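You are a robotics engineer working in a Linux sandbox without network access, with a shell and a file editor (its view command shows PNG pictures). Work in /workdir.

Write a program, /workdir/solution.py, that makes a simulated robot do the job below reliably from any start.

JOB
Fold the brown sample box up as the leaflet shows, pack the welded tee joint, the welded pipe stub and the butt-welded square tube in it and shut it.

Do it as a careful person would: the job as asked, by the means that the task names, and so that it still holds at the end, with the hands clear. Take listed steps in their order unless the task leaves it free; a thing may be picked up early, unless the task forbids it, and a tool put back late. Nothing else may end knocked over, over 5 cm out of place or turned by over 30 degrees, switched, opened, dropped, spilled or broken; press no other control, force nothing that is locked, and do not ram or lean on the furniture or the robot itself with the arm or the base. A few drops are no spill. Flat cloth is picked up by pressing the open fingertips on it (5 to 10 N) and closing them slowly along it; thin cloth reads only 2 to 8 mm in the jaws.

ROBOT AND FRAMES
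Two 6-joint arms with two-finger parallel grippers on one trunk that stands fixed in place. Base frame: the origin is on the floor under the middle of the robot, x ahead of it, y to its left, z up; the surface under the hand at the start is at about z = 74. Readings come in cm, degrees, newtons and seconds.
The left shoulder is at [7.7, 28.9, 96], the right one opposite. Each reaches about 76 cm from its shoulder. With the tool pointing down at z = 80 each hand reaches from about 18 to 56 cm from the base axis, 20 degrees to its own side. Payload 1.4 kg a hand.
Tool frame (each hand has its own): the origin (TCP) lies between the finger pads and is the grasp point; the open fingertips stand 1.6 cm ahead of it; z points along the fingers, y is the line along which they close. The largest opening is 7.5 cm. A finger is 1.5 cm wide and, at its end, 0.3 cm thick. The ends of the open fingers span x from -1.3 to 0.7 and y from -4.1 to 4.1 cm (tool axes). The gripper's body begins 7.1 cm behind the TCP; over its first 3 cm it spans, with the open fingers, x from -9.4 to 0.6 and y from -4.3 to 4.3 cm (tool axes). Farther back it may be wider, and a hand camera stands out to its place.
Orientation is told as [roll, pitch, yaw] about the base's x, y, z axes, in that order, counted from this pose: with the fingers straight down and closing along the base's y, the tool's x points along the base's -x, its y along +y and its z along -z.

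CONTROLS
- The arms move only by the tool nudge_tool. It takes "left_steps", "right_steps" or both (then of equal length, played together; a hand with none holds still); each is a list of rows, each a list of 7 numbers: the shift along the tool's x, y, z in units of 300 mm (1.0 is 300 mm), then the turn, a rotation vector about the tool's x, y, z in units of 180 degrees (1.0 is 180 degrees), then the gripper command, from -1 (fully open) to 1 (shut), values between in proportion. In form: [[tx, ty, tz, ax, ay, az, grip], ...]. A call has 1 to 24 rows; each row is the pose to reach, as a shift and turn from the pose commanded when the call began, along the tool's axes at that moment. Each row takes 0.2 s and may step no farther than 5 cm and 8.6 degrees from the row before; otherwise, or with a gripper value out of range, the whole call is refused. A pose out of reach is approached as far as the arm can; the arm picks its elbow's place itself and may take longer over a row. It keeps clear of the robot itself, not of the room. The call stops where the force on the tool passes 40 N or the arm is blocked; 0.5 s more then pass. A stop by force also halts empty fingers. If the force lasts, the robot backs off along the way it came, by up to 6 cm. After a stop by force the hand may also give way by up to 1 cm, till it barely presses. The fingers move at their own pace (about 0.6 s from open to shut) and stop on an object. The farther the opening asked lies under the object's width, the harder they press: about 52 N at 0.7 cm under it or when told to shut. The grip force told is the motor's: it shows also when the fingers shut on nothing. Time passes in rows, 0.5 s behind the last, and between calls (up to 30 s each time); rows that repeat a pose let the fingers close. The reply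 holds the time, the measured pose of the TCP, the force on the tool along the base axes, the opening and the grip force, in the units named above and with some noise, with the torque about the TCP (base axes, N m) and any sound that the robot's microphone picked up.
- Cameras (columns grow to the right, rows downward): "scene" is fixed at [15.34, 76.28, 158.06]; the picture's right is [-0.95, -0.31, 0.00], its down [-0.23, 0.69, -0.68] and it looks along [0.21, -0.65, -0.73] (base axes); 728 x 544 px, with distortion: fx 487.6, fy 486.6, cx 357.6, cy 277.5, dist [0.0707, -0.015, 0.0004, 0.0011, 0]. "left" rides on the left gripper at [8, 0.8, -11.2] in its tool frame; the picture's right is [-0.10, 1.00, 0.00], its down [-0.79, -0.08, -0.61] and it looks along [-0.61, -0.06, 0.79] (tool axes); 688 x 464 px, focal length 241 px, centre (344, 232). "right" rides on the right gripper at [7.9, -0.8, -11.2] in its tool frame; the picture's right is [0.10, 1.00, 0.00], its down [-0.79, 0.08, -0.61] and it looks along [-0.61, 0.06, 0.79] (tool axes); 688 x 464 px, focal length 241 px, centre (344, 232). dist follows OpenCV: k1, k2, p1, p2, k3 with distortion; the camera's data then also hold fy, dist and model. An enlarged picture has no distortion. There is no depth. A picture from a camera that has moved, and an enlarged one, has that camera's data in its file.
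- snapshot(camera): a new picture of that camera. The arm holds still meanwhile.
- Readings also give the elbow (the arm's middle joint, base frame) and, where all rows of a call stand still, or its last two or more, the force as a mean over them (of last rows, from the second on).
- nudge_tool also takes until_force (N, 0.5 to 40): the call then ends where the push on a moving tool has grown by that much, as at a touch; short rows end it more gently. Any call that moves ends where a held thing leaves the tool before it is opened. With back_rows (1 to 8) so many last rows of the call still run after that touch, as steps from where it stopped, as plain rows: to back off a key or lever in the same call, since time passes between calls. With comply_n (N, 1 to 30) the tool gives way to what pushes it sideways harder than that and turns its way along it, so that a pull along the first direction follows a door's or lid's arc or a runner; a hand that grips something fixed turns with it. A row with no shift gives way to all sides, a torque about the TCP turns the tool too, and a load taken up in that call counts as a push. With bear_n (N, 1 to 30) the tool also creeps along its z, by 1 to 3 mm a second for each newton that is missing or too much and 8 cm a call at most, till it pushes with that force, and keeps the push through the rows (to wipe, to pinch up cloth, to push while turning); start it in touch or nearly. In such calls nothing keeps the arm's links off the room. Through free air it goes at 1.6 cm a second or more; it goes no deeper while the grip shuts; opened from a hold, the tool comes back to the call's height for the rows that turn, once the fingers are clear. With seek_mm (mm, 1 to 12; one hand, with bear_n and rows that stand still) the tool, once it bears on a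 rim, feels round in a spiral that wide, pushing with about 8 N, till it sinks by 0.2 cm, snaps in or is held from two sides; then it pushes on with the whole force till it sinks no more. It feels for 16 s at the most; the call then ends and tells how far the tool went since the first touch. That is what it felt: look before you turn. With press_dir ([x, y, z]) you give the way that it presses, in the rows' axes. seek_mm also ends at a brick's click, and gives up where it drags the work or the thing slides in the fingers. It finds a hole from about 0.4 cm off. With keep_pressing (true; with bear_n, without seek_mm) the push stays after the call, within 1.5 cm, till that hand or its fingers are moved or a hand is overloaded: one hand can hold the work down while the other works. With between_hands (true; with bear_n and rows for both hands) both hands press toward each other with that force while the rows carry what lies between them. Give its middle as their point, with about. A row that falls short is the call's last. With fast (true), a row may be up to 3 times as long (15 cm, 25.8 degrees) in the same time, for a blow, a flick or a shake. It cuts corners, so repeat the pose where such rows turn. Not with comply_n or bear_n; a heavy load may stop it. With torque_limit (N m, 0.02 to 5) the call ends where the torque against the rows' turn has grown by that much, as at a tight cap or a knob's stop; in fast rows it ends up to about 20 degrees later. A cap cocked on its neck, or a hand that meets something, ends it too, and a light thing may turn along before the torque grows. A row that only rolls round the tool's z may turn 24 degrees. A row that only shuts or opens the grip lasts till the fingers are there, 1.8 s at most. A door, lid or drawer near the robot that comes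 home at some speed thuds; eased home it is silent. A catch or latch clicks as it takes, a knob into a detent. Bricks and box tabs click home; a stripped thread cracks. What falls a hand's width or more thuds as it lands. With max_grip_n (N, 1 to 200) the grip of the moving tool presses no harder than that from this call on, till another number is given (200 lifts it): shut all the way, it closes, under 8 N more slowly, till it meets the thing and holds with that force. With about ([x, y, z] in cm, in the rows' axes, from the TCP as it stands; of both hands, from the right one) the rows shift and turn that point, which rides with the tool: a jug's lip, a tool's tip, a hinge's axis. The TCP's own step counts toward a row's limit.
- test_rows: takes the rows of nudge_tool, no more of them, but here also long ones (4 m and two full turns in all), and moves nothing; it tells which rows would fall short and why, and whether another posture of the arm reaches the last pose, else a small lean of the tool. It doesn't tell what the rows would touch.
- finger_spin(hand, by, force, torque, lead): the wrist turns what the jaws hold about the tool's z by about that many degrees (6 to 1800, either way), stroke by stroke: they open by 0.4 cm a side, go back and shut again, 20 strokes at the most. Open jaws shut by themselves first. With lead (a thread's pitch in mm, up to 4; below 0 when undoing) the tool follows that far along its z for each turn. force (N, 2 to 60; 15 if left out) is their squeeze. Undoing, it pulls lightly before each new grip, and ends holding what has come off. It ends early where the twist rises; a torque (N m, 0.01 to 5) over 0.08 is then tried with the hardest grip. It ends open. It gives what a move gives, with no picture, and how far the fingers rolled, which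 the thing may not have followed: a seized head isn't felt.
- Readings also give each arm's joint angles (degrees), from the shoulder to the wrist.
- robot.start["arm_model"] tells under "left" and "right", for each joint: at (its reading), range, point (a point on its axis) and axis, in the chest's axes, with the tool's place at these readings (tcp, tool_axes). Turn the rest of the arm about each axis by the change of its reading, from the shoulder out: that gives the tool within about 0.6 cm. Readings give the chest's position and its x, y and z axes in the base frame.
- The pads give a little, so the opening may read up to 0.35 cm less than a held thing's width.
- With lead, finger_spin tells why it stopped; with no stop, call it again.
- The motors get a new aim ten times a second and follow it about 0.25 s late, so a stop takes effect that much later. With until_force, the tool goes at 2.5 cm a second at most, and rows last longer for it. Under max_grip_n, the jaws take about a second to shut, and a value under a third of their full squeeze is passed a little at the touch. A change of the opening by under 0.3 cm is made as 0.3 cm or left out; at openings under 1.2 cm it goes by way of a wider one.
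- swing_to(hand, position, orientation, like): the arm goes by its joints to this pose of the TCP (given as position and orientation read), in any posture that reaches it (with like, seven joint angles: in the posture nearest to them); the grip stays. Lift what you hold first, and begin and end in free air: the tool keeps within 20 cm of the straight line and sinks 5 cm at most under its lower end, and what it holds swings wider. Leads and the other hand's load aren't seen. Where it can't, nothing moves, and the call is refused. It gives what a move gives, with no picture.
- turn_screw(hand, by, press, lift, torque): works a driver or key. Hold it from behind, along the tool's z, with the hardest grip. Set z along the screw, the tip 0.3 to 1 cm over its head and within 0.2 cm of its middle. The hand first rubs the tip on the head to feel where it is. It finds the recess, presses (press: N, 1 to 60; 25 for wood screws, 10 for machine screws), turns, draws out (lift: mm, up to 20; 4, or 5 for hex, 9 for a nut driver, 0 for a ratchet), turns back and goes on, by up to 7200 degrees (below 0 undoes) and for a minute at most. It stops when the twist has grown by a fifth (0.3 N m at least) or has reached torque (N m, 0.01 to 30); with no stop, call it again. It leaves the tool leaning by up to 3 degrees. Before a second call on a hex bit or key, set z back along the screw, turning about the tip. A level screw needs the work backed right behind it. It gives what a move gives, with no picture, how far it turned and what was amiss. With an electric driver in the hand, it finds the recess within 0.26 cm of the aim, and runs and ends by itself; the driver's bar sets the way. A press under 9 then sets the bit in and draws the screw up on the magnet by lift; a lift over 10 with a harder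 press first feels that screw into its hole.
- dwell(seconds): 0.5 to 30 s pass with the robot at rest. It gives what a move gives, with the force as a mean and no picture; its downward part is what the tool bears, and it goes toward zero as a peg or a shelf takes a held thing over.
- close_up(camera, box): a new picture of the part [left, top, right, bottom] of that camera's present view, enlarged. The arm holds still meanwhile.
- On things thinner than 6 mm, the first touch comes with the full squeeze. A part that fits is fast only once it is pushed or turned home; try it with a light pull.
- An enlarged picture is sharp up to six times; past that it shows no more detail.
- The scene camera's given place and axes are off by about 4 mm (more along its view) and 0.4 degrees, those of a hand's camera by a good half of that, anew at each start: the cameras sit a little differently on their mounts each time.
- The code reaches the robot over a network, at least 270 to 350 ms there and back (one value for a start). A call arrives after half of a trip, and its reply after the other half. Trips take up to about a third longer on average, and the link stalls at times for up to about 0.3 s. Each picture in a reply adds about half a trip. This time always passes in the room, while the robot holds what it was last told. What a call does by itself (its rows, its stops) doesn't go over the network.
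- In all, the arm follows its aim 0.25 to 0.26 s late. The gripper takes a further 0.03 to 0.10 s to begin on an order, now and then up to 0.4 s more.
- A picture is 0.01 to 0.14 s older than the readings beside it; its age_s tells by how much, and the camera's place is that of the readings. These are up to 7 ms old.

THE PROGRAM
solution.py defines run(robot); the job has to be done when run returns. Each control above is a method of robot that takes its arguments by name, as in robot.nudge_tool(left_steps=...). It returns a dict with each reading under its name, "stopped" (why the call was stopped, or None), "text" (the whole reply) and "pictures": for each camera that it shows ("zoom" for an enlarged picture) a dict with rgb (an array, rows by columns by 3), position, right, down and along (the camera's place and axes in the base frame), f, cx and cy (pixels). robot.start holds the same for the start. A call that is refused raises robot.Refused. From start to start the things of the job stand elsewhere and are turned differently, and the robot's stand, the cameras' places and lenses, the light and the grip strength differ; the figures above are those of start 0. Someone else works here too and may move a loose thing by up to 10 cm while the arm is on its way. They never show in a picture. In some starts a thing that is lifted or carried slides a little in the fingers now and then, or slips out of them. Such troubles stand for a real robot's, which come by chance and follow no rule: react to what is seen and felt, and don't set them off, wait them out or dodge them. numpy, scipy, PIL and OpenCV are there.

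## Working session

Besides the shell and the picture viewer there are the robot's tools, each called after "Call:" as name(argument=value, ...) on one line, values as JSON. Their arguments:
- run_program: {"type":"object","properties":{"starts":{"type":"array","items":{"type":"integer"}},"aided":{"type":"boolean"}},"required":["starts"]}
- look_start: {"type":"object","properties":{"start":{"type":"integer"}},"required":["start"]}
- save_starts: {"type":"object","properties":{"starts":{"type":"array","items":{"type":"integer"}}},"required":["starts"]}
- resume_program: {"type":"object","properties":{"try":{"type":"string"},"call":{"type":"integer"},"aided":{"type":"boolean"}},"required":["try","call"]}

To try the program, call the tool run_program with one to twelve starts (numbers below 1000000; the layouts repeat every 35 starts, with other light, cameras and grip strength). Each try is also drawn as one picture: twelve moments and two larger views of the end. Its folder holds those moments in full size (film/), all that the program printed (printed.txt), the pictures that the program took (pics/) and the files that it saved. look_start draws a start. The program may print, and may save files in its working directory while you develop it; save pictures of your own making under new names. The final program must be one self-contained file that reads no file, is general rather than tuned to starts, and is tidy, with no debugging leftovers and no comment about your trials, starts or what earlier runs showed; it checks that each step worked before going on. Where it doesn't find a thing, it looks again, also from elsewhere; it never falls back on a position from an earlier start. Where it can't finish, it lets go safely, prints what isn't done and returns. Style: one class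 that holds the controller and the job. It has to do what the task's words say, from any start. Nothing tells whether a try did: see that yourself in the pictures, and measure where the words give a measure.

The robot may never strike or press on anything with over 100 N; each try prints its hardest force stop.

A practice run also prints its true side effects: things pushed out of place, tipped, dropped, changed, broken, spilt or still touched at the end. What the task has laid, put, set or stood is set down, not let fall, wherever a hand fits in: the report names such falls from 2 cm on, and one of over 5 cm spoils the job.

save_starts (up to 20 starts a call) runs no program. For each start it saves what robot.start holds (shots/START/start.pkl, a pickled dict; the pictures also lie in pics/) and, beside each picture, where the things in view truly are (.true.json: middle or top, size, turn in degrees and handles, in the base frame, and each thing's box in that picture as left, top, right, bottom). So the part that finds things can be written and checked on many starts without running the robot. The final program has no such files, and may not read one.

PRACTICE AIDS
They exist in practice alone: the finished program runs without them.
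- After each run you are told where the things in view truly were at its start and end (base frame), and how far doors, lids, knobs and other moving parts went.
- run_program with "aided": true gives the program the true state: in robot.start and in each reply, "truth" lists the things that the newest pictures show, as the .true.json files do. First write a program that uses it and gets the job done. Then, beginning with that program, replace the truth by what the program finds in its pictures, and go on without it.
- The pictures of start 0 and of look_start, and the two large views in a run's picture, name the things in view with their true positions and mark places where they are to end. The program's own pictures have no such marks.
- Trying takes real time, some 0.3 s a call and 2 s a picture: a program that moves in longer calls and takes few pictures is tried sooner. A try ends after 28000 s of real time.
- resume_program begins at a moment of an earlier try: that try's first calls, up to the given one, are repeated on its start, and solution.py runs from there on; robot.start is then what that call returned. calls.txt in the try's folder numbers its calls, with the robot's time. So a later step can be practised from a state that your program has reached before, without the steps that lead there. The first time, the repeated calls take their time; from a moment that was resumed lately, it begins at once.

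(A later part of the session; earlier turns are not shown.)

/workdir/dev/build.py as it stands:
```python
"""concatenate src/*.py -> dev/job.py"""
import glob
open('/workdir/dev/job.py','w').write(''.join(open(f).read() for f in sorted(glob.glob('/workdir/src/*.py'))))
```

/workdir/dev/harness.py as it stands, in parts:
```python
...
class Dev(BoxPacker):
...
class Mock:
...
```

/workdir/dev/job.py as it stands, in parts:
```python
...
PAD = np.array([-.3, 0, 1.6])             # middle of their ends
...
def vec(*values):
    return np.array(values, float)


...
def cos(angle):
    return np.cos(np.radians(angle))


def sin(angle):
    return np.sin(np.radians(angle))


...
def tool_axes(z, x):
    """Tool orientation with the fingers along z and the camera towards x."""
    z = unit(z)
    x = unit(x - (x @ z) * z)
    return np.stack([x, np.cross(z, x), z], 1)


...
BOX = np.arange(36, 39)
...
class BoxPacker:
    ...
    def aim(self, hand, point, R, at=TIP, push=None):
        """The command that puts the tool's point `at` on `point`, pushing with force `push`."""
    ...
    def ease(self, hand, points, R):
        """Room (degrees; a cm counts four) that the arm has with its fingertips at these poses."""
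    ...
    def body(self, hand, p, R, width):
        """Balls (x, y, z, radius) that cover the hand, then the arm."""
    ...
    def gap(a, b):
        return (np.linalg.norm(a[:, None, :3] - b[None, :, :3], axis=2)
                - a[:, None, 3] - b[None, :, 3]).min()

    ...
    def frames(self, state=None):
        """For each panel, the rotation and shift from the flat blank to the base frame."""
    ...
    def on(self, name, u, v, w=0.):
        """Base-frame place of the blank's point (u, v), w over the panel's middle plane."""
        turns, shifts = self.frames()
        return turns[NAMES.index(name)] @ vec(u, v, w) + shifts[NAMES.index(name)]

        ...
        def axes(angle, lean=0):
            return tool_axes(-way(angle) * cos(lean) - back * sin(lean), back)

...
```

Call:
resume_program(try="066_start27", call=222, aided=true)

```text
start 27: the program ran to its end; ended at 503 s after 20 calls; force stops 0; side effects: sample box front is still touched; sample box roll is still touched; sample box inner is still touched; picture: runs/071_start27/film.png
truly, at the start (base frame, cm): brown sample box middle [42.6, 14.8, 74.1], turned 8.0 degrees; welded tee joint middle [27.0, -19.1, 75.3], turned 24.0 degrees; brown sample box inside top [42.5, 15.0, 74.3], turned 8.0 degrees; welded pipe stub middle [38.2, -19.8, 75.3], turned 172.0 degrees; butt-welded square tube middle [48.7, -13.4, 75.2], turned 116.0 degrees; brown sample box inner wall middle [44.8, -2.3, 74.1], turned to -0.0 degrees (shut 90.0, open 0.0); brown sample box left front ear middle [31.4, 2.0, 74.1], turned to -0.0 degrees (shut 90.0, open 0.0); brown sample box wall top middle [44.4, 0.7, 74.1], turned to -0.0 degrees (shut 90.0, open 0.0); brown sample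 box left side middle [29.9, 13.2, 74.1], turned to 0.0 degrees (shut 90.0, open 0.0); brown sample box front wall middle [44.1, 3.6, 74.1], turned to -0.0 degrees (shut 90.0, open 0.0); brown sample box left back ear middle [28.4, 24.3, 74.1], turned to 0.0 degrees (shut 90.0, open 0.0); brown sample box back wall middle [41.1, 26.1, 74.1], turned to -0.0 degrees (shut 90.0, open 0.0); brown sample box right front ear middle [56.7, 5.4, 74.1], turned to -0.0 degrees (shut 90.0, open 0.0); brown sample box left lid wing middle [27.9, 35.6, 74.1], turned to 0.0 degrees (shut 90.0, open 0.0); brown sample box right side middle [55.3, 16.5, 74.1], turned to 0.0 degrees (shut 90.0, open 0.0); brown sample box lid middle [39.6, 36.8, 74.1], turned to 0.0 degrees (shut 90.0, open 0.0)
truly, at the end (base frame, cm): brown sample box middle [34.2, 19.3, 74.2], turned -20.0 degrees; welded tee joint middle [27.0, -19.1, 75.3], turned 24.0 degrees; brown sample box inside top [34.3, 19.4, 74.3], turned -20.0 degrees; butt-welded square tube middle [48.7, -13.4, 75.2], turned 116.0 degrees; brown sample box inner wall middle [31.5, 11.7, 76.8], turned to 90.4 degrees (shut 90.0, open 0.0); brown sample box front wall middle [31.3, 11.1, 76.8], turned to 90.4 degrees (shut 90.0, open 0.0); brown sample box wall top middle [31.4, 11.5, 79.4], turned to 90.2 degrees (shut 90.0, open 0.0); brown sample box right front ear middle [38.2, 9.0, 76.8], turned to 89.9 degrees (shut 90.0, open 0.0); brown sample box right side middle [43.8, 15.8, 76.8], turned to 89.3 degrees (shut 90.0, open 0.0); brown sample box left side middle [24.6, 22.7, 76.8], turned to 89.3 degrees (shut 90.0, open 0.0); brown sample box right back ear middle [44.0, 25.1, 76.8], turned to 80.5 degrees (shut 90.0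, open 0.0); brown sample box left back ear middle [30.3, 30.0, 76.8], turned to 80.4 degrees (shut 90.0, open 0.0); brown sample box back wall middle [38.0, 29.9, 74.2], turned to -0.0 degrees (shut 90.0, open 0.0); sample box leaflet middle [69.3, 19.0, 87.3], turned -86.0 degrees; brown sample box right lid wing middle [52.9, 36.4, 74.2], turned to 0.2 degrees (shut 90.0, open 0.0); brown sample box lid middle [41.7, 40.1, 74.2], turned to -0.0 degrees (shut 90.0, open 0.0)
truly, parts that move: brown sample box inner wall turns from 90 (shut) to 0 (open) degrees: -0 at the start, -0 to 122.2 on the way, 90.4 at the end; brown sample box left front ear turns from 90 (shut) to 0 (open) degrees: -0 at the start, -0 to 89.9 on the way, 89.9 at the end; brown sample box wall top turns from 90 (shut) to 0 (open) degrees: -0 at the start, -0 to 90.2 on the way, 90.2 at the end; brown sample box left side turns from 90 (shut) to 0 (open) degrees: 0 at the start, 0 to 89.3 on the way, 89.3 at the end; brown sample box front wall turns from 90 (shut) to 0 (open) degrees: -0 at the start, -0 to 90.5 on the way, 90.4 at the end; brown sample box left back ear turns from 90 (shut) to 0 (open) degrees: 0 at the start, 0 to 80.4 on the way, 80.4 at the end; brown sample box back wall turns from 90 (shut) to 0 (open) degrees: -0 at the start, -2.4 to 0.3 on the way, -0 at the end; brown sample box right front ear turns from 90 (shut) to 0 (open) degrees: -0 at the start, -0 to 89.9 on the way, 89.9 at the end
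  4] tips [ 2.3 -7.7  2.6] [ 2.3 -8.7  2.5] z[ 0.    0.09 -1.  ] T: FW=90 WT=53 IW=122 LS=88 LFE=90 LBE=80 RS=88 RFE=90 RBE=81 |33.9,19.5,-20
WARN call 225 gap -0.2 joint 6 plat 9.9
NOTE 225 the right forearm leant on something, up to 12 N
[232] touch w0.00 g36 F[-2  1  2] tips [ 8.5 -8.2  6. ] [ 8.5 -8.2  6. ] z[-0.23 -0.48 -0.85] T: FW=90 WT=55 IW=120 BW=-2 LS=88 LFE=90 LBE=80 RS=88 RFE=90 RBE=80 |34.1,19.3,-20 tilt 1 z74.3
WARN call 233 gap -3.5 joint 16 plat 23.9
[233] press w0.00 g36 F[ 0 -2 26] tips [ 8.6 -8.1  5.5] [ 8.6 -8.1  5.5] z[-0.23 -0.47 -0.85] T: FW=90 WT=71 IW=109 BW=-2 LS=88 LFE=90 LBE=80 RS=88 RFE=90 RBE=80 |34.1,19.3,-20 tilt 3 z74.6
WARN call 234 gap -1.1 joint 16 plat 8.0
[234] w 2.2 w2.19 g0 F[1 0 0] tips [ 2.  -7.2  0.6] [ 2.  -9.4  0.7] z[-0.02 -0.06 -1.  ] T: FW=90 WT=70 IW=109 LS=88 LFE=90 LBE=80 RS=88 RFE=90 RBE=80 |34.1,19.3,-20 tilt 1 z74.3
WARN call 235 gap -1.0 joint 16 plat 8.4
[235] w 1.0 w1.10 g7 F[-3 -7  1] tips [ 2.2 -7.8  0.6] [ 2.2 -8.9  0.7] z[-0.01 -0.05 -1.  ] T: FW=90 WT=70 IW=109 LS=88 LFE=90 LBE=80 RS=88 RFE=90 RBE=80 |34.1,19.3,-20
WARN call 236 gap -0.8 joint 16 plat 8.6
[236] w 2.8 w2.79 g0 F[ 0 -2  0] tips [ 2.1 -6.7  0.7] [ 2.1 -9.5  0.8] z[-0.02 -0.05 -1.  ] T: FW=90 WT=70 IW=109 LS=88 LFE=90 LBE=80 RS=88 RFE=90 RBE=80 |34.1,19.3,-20
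WARN call 237 gap -1.0 joint 16 plat 8.4
STOPPED 237 stopped in row 4 (right hand): the held thing left the tool; the comma
NOTE 237 heard: click, click
WARN call 238 gap -2.9 joint 16 plat 8.4
[238] w 1.0 w1.03 g0 F[0 3 0] tips [ 2.2 -7.8  0.7] [ 2.2 -8.9  0.7] z[-0.01 -0.05 -1.  ] T: FW=90 WT=86 IW=94 LS=89 LFE=90 LBE=80 RS=89 RFE=90 RBE=80 |34.2,19.3,-20
WARN call 239 gap -0.8 joint 16 plat 8.6
[239] w 3.2 w3.21 g0 F[-2 -2  0] tips [ 2.2 -6.6  0.7] [ 2.2 -9.8  0.9] z[-0.01 -0.07 -1.  ] T: FW=90 WT=88 IW=92 LS=89 LFE=90 LBE=80 RS=89 RFE=90 RBE=80 |34.2,19.3,-20
WARN call 240 gap -1.0 joint 16 plat 8.4
[240] w 1.0 w1.03 g0 F[2 3 0] tips [ 2.2 -7.9  0.5] [ 2.2 -8.9  0.6] z[-0.01 -0.06 -1.  ] T: FW=90 WT=90 IW=91 LS=89 LFE=90 LBE=80 RS=89 RFE=90 RBE=80 |34.2,19.3,-20
WARN call 241 gap -0.9 joint 16 plat 8.5
[241] w 2.2 w2.22 g0 F[-1 -2  2] tips [ 2.1 -7.3  0.7] [ 2.1 -9.5  0.9] z[-0.01 -0.07 -1.  ] T: FW=90 WT=90 IW=90 LS=89 LFE=90 LBE=80 RS=89 RFE=90 RBE=80 |34.2,19.3,-20
WARN call 242 gap -1.0 joint 16 plat 8.4
[242] w 0.6 w0.89 g31 F[2 2 0] tips [ 2.1 -8.   0.7] [ 2.1 -8.8  0.8] z[-0.01 -0.05 -1.  ] T: FW=90 WT=90 IW=90 LS=89 LFE=90 LBE=80 RS=89 RFE=90 RBE=80 |34.2,19.3,-20
```

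```bash
cd /workdir
cat > /tmp/th.py <<'E'
import os; os.environ['DRY']='1'
import sys; sys.path.insert(0,'/workdir/dev')
from harness import *
m=Mock(27); b=Dev(m,('066_start27','down'))
for pl in ((34,19,-20),(38,12,0),(42,10,0),(36,6,-7),(38,14,14),(42,4,20)):
  b.state[BOX]=pl; base=b.frames()[0][0]
  for off,cam in ((2.5,-1),(5,-1),(7,-1),(7,1)):
    flap=b.flap('front wall',off,cam); Rw=flap.axes(92); pw=flap.hinge-.3*flap.out+1.5*Z
    ew=min(b.ease('right',(flap.hinge-i*flap.out+h*Z)[None],flap.axes(a)[None])[0] for i,h,a in((.3,1.5,92),(-7,7.5,72),(0,9.5,72),(3,5,74)))
    try: W=b.body('right',*b.aim('right',pw,Rw,PAD),2)
    except Trouble: continue
    out=[]
    for u,spin,lu,lv in product((-8.7,8.7),(0,45,90,135,180,225,270,315),(-30,-15,0,15,30),(-15,0,15,30)):
        R=tool_axes(base@vec(np.tan(np.radians(lu)),-np.tan(np.radians(lv)),-1),base@vec(cos(spin),sin(spin),0)); p=b.on('base',u,-8.25,5.7)
        e=b.ease('left',np.array([p,p+4*Z]),np.array([R,R])).min()
        if e<4: continue
        g=min(b.gap(b.body('left',*b.aim('left',p+d*Z,R,PAD),0),W) for d in (0,3))
        out.append((min(e,3*g,12)-np.hypot(lu,lv)/15,round(e),round(g,1),u,spin,lu,lv))
    out.sort(reverse=True); print(pl,off,cam,'ew %.0f'%ew,*[tuple(map(float,o[1:])) for o in out[:2]])
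E
python3 /tmp/th.py
```

```text
(34, 19, -20) 2.5 -1 ew 12 (11.0, 1.0, -8.7, 270.0, 15.0, 30.0) (5.0, 0.5, -8.7, 270.0, 15.0, 15.0)
(34, 19, -20) 5 -1 ew 8 (11.0, 3.3, -8.7, 270.0, 15.0, 30.0) (5.0, 2.3, -8.7, 270.0, 15.0, 15.0)
(34, 19, -20) 7 -1 ew 6 (11.0, 4.8, -8.7, 270.0, 15.0, 30.0) (18.0, 3.1, -8.7, 270.0, 0.0, 30.0)
(34, 19, -20) 7 1 ew -6 (23.0, 2.1, 8.7, 225.0, 0.0, 0.0) (9.0, 4.0, 8.7, 270.0, -15.0, 30.0)
(38, 12, 0) 2.5 -1 ew -29 (7.0, 1.9, -8.7, 90.0, 30.0, 30.0) (10.0, 1.0, -8.7, 45.0, 15.0, 30.0)
(38, 12, 0) 5 -1 ew -31 (10.0, 3.3, -8.7, 45.0, 15.0, 30.0) (7.0, 3.9, -8.7, 90.0, 30.0, 30.0)
(38, 12, 0) 7 -1 ew -32 (10.0, 4.3, -8.7, 45.0, 15.0, 30.0) (8.0, 3.2, -8.7, 225.0, 15.0, 30.0)
(38, 12, 0) 7 1 ew 19 (7.0, 2.0, 8.7, 270.0, -15.0, 30.0) (29.0, 1.2, 8.7, 135.0, 0.0, 30.0)
(42, 10, 0) 2.5 -1 ew -35 (12.0, 2.0, -8.7, 45.0, 30.0, 30.0) (11.0, 1.5, -8.7, 45.0, 30.0, 15.0)
(42, 10, 0) 5 -1 ew -36 (12.0, 4.1, -8.7, 45.0, 30.0, 30.0) (14.0, 3.2, -8.7, 225.0, 30.0, 30.0)
(42, 10, 0) 7 -1 ew -37 (14.0, 4.9, -8.7, 225.0, 30.0, 30.0) (12.0, 5.4, -8.7, 45.0, 30.0, 30.0)
(42, 10, 0) 7 1 ew 26 (5.0, -0.3, 8.7, 270.0, 0.0, 30.0) (14.0, -0.2, -8.7, 225.0, 30.0, 30.0)
(36, 6, -7) 2.5 -1 ew -26 (5.0, -0.4, 8.7, 270.0, -15.0, 30.0) (13.0, -0.6, -8.7, 90.0, 15.0, 30.0)
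(36, 6, -7) 5 -1 ew -29 (13.0, 1.3, -8.7, 90.0, 15.0, 30.0) (8.0, 0.6, -8.7, 45.0, 0.0, 30.0)
(36, 6, -7) 7 -1 ew -30 (13.0, 2.6, -8.7, 90.0, 15.0, 30.0) (8.0, 1.9, -8.7, 45.0, 0.0, 30.0)
(36, 6, -7) 7 1 ew 6 (5.0, 2.3, 8.7, 270.0, -15.0, 30.0) (21.0, 1.0, 8.7, 135.0, 0.0, 30.0)
(38, 14, 14) 2.5 -1 ew -45 (6.0, 1.2, -8.7, 0.0, 15.0, 30.0) (9.0, 1.0, -8.7, 225.0, 30.0, 30.0)
(38, 14, 14) 5 -1 ew -46 (9.0, 3.2, -8.7, 225.0, 30.0, 30.0) (6.0, 2.5, -8.7, 0.0, 15.0, 30.0)
(38, 14, 14) 7 1 ew 24 (7.0, 2.4, 8.7, 135.0, -15.0, 30.0) (16.0, 1.1, 8.7, 90.0, -15.0, 30.0)
(42, 4, 20) 2.5 -1 ew -58 (14.0, 2.1, -8.7, 0.0, 30.0, 30.0) (6.0, 1.0, -8.7, 225.0, 30.0, 30.0)
(42, 4, 20) 5 -1 ew -58 (14.0, 2.5, -8.7, 0.0, 30.0, 30.0) (6.0, 1.9, -8.7, 225.0, 30.0, 30.0)
(42, 4, 20) 7 -1 ew -58 (6.0, 2.0, -8.7, 225.0, 30.0, 30.0) (10.0, 1.1, -8.7, 225.0, 15.0, 30.0)
(42, 4, 20) 7 1 ew 24 (10.0, -0.2, 8.7, 180.0, 0.0, 30.0) (6.0, -0.2, -8.7, 225.0, 30.0, 30.0)
```

```bash
cd /workdir && wc -l src/*.py && cat solution.py && cat dev/harness.py
```

```text
  159 src/a_head.py
  209 src/b_arm.py
  313 src/c_see.py
  130 src/d_find.py
  175 src/e_fold.py
   86 src/f_plan.py
  196 src/g_steps.py
 1268 total
import sys; sys.path.insert(0,'/workdir/dev')
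from harness import *
def run(robot):
    b=Dev(robot,('066_start27','down')); b.tips=True
    for n,a in (('front wall',90),('wall top',55),('inner wall',122),('left side',88),('right side',88),('left front ear',90),('right front ear',90)): b.expect(CREASE[n],1,a)
    b.state[BOX]+=[.3,.4,0]; b.command['left']=b.reading('left')
    b.set_jaws('right',0,hold=6,max_grip_n=8); b.note('light','right')
    b.lift_off('left',7)
    base=b.frames()[0][0]; u,spin,lu,lv=8.5,270,-15,30
    R=tool_axes(base@vec(np.tan(np.radians(lu)),-np.tan(np.radians(lv)),-1),base@vec(cos(spin),sin(spin),0)); p=b.on('base',u,-8.25,5.7)
    b.move({'left':b.by_joints('left',b.command['left'],b.aim('left',p+2.5*Z+5*base[:,1],R,PAD))})
    b.move({'left':[b.aim('left',p+2*Z,R,PAD)]},hold=1); b.settle('left',b.aim('left',p+2*Z,R,PAD)); b.look('left')
    p=b.on('base',u,-8.25,5.7)
    b.move({'left':[b.aim('left',p-.2*Z,R,PAD)]},step=.5,hold=1); b.note('touch','left')
    b.move({'left':[b.aim('left',p-.2*Z,R,PAD,-26*Z)]},step=1,hold=2); b.note('press','left')
    flap=b.flap('front wall',2.3,-1)
    for w in (2.2,1.,2.8,1.,3.2,1.,2.2,.6):
        b.move({'right':[(*b.aim('right',flap.hinge+(.15+(w-1)*.3)*flap.out+1.3*Z,flap.axes(93),flap.pad(w),-2*Z),w)]},hold=3,max_grip_n=200); b.note(f'w {w}','right')
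import sys,pickle,os,time,json; sys.path.insert(0,'/workdir/dev')
import runpy; runpy.run_path('/workdir/dev/build.py')
from job import *
import job
np.set_printoptions(precision=2,suppress=True,linewidth=200)
SHORT={n:''.join(w[0] for w in n.split()).upper() for n in NAMES}
VERBOSE,FIX=False,True
DRY=bool(os.environ.get('DRY'))
class Dev(BoxPacker):
    def __init__(s,robot,resume=None):
        s.n=0; s.T={}; s.k=0; s.log=[]
        if resume:
            run,name=resume; s.__dict__.update(pickle.load(open(f'/workdir/runs/{run}/mark_{name}.pkl','rb'))); s.robot=robot; s.log=[]
            if DRY: robot.resume(s)
        else: super().__init__(robot)
        s.take(robot.start)
    def take(s,r):
        for t in r.get('truth') or []: s.T[t['name'].replace('brown sample box ','')]=t
    def mark(s,name):
        print('MARK',name,'call',s.n,'t',s.reply['t'])
        pickle.dump({k:v for k,v in s.__dict__.items() if k not in('robot','log')}|{'reply':s.reply|{'pictures':{}}},open(f'mark_{name}.pkl','wb'))
    def call(s,name,**k):
        s.n+=1; r=super().call(name,**k); s.take(r)
        if r.get('stopped'): print('STOPPED',s.n,r['stopped'][:70])
        for l in r.get('text','').split('\n'):
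            if l and not l.startswith(('t:','left_','right_','chest','left joints','right joints','taken','stop')) and 'its own' not in l: print('NOTE',s.n,l[:200])
        return r
    def move(s,ways,step=3.,turn=7.,hold=0,**k):
        P={h:s.rows(h,w,step,turn) for h,w in ways.items()}; n=max(map(len,P.values()))
        cur={h:(P[h]+P[h][-1:]*n)[:n] if h in P else [(*s.command[h],s.jaws[h])]*n for h in HANDS}
        B={h:[s.body(h,*x) for x in cur[h][::2]+cur[h][-1:]] for h in HANDS}
        g=min(s.gap(a,b) for a,b in zip(*B.values())); m=min(s.freedom(h,p,R) for h in P for p,R,_ in P[h])
        pl=min((np.linalg.norm(np.maximum(0,np.maximum(vec(-15,-43,86)-b[:-9,:3],b[:-9,:3]-vec(15,43,92))),axis=1)-b[:-9,3]).min() for h in P for b in B[h])
        if g<.5 or m<1 or pl<1: print(f'WARN call {s.n+1} gap {g:.1f} joint {m:.0f} plat {pl:.1f}')
        return super().move(ways,step,turn,hold,**k)
    def truth(s):
        b=s.T.get('brown sample box')
        if not b: return ''
        return ' '.join(f"{SHORT[n]}={s.T[n]['now']:.0f}" for n in NAMES[1:] if n in s.T and abs(s.T[n]['now'])>=1.5)+f" |{b['centre'][0]},{b['centre'][1]},{b['yaw']:.0f}"+(f" tilt {b['tilt']} z{b['centre'][2]}" if b['tilt'] else '')
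    def est(s): return ' '.join(f"{SHORT[n]}={s.angle(n):.0f}" for n in NAMES[1:] if abs(s.angle(n))>=1.5)+' |%.1f,%.1f,%.1f'%tuple(s.state[BOX])
    def note(s,tag,hand=None,*more):
        if DRY and not tag.startswith('cho'): return
        o=f"w{s.width(hand):.2f} g{s.reply[hand+'_gripper_force']:.0f} F{np.round(s.reply[hand+'_force']).astype(int)}" if hand else ''
        if hand and s.tips:
            p,R=s.tool(hand); B,t=(x[0] for x in s.frames())
            o+=' tips '+' '.join(str(np.round((p+R@(PAD+Y*k*s.width(hand)/2)-t)@B+[0,0,.15],1)) for k in(-1,1))+' z'+str(np.round(R[:,2]@B,2))
        print(f'[{s.n}] {tag}',o,*[np.round(m,2) if not isinstance(m,str) else m for m in more],*(() if tag.startswith('cho') else ('T:',s.truth())))
    def overlay(s,view,tag=''):
        cam=s.camera(view); im=view['rgb'].copy(); e,px,_,_,on=s.visible_edges(cam,s.frames(),s.edges)
        for p,o in zip(px,on): cv2.circle(im,(int(p[0]),int(p[1])),1,(255,0,0) if o else (0,255,0),-1)
        cv2.putText(im,tag,(4,18),0,.6,(255,255,0),2); return im[...,::-1]
    def errors(s):
        b=s.T.get('brown sample box')
        if not b or not hasattr(s,'gauge'): return np.zeros(3),{}
        d=s.state[BOX]-s.gauge-np.r_[b['centre'][:2],b['yaw']]; d[2]=wrap(d[2])
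        return d,{n:s.angle(n)-s.T[n]['now'] for n in NAMES[1:] if n in s.T}
    def track(s,views):
        if DRY: return [100]*len(views)
        pickle.dump(([{k:x for k,x in v.items() if k not in('light','tone')} for v in views],{k:v for k,v in s.__dict__.items() if k not in('robot','log','scene')}|{'reply':s.reply|{'pictures':0}}),open(f'view_{s.n:03d}.pkl','wb'))
        t=time.process_time(); m=super().track(views); t=time.process_time()-t; d,e=s.errors()
        cv2.imwrite(f'ov_{s.n:03d}.png',np.hstack([cv2.resize(i,(i.shape[1]*464//i.shape[0],464)) for i in (s.overlay(v,f'{s.n}') for v in views)]))
        bad=abs(d[:2]).max()>.9 or abs(d[2])>2.5 or any(abs(x)>9 for x in e.values())
        if bad or VERBOSE: print(f'[{s.n}] look {m}',np.round(d,1),*[f'{SHORT[n]}{x:+.0f}' for n,x in e.items() if abs(x)>2.5],'BAD'*int(bad))
        if bad and FIX: s.cheat()
        return m
    def peek(s,hand):
        if s.peeking and not DRY: s.call('snapshot',camera=hand)
    peeking=False; tips=False
    def cheat(s,box=True,spread=2.):
        "take angles (and a rough box pose) from the truth"
        if DRY: return
        for n in NAMES[1:]:
            if n in s.T: s.expect(CREASE[n],spread if abs(s.T[n]['now'])>1 else .3,s.T[n]['now'])
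        b=s.T['brown sample box']
        if box: s.expect(BOX,[.4,.4,1],np.r_[b['centre'][:2],b['yaw']]+s.gauge)
    def room27(s):
        s.leaflet,s.bench_edge,s.bench_end=(60.5,-.07,-4),21,-45; s.parts=[SimpleNamespace(centre=vec(*c),radius=4) for c in((27,-19),(38,-20),(48,-16))]
    def begin(s):
        V=[s.view(c,s.robot.start['pictures'][c]) for c in ('scene','left','right')]
        for v in V[1:]: s.find_fingertips(v)
        s.find_blank(V); b=s.T['brown sample box']; s.gauge=(s.state[BOX]-np.r_[b['centre'][:2],b['yaw']])*[1,1,0]
class Mock:
    class Refused(Exception): pass
    def __init__(s,n):
        s.start=pickle.load(open(f'/workdir/shots/{n%35}/start.pkl','rb')); T={}
        for c in ['scene','left','right']:
            for t in json.load(open(f'/workdir/shots/{n%35}/pics/000_{c}.true.json'))['things']: T[t['name']]=t
        s.start['truth']=list(T.values()); s.r=dict(s.start); s.r['text']=''
        s.c={h:(np.array(s.start[h+'_position']),Rotation.from_euler('xyz',s.start[h+'_orientation'],degrees=True).as_matrix()@DOWN) for h in HANDS}
    def resume(s,b):
        s.c=dict(b.command); s.start=dict(s.start,truth=[]); s.r={**b.reply,'truth':[],'text':'','stopped':None,'pictures':s.r['pictures']}
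    def nudge_tool(s,**k):
        for h in HANDS:
            if h+'_steps' in k:
                r=np.array(k[h+'_steps'][-1]); p,R=s.c[h]; s.c[h]=(p+R@r[:3]*30,R@rot(r[3:6]*180)); s.r[h+'_gripper_width']=max(.25,3.75*(1-r[6]))
                s.r[h+'_position']=list(s.c[h][0]); s.r[h+'_orientation']=list(Rotation.from_matrix(s.c[h][1]@DOWN).as_euler('xyz',degrees=True))
        return dict(s.r)
    def snapshot(s,camera): return dict(s.r)
    def close_up(s,camera,box): return {**s.r,'pictures':{**s.r['pictures'],'zoom':s.r['pictures'][camera]}}
    def dwell(s,seconds): return dict(s.r)
```

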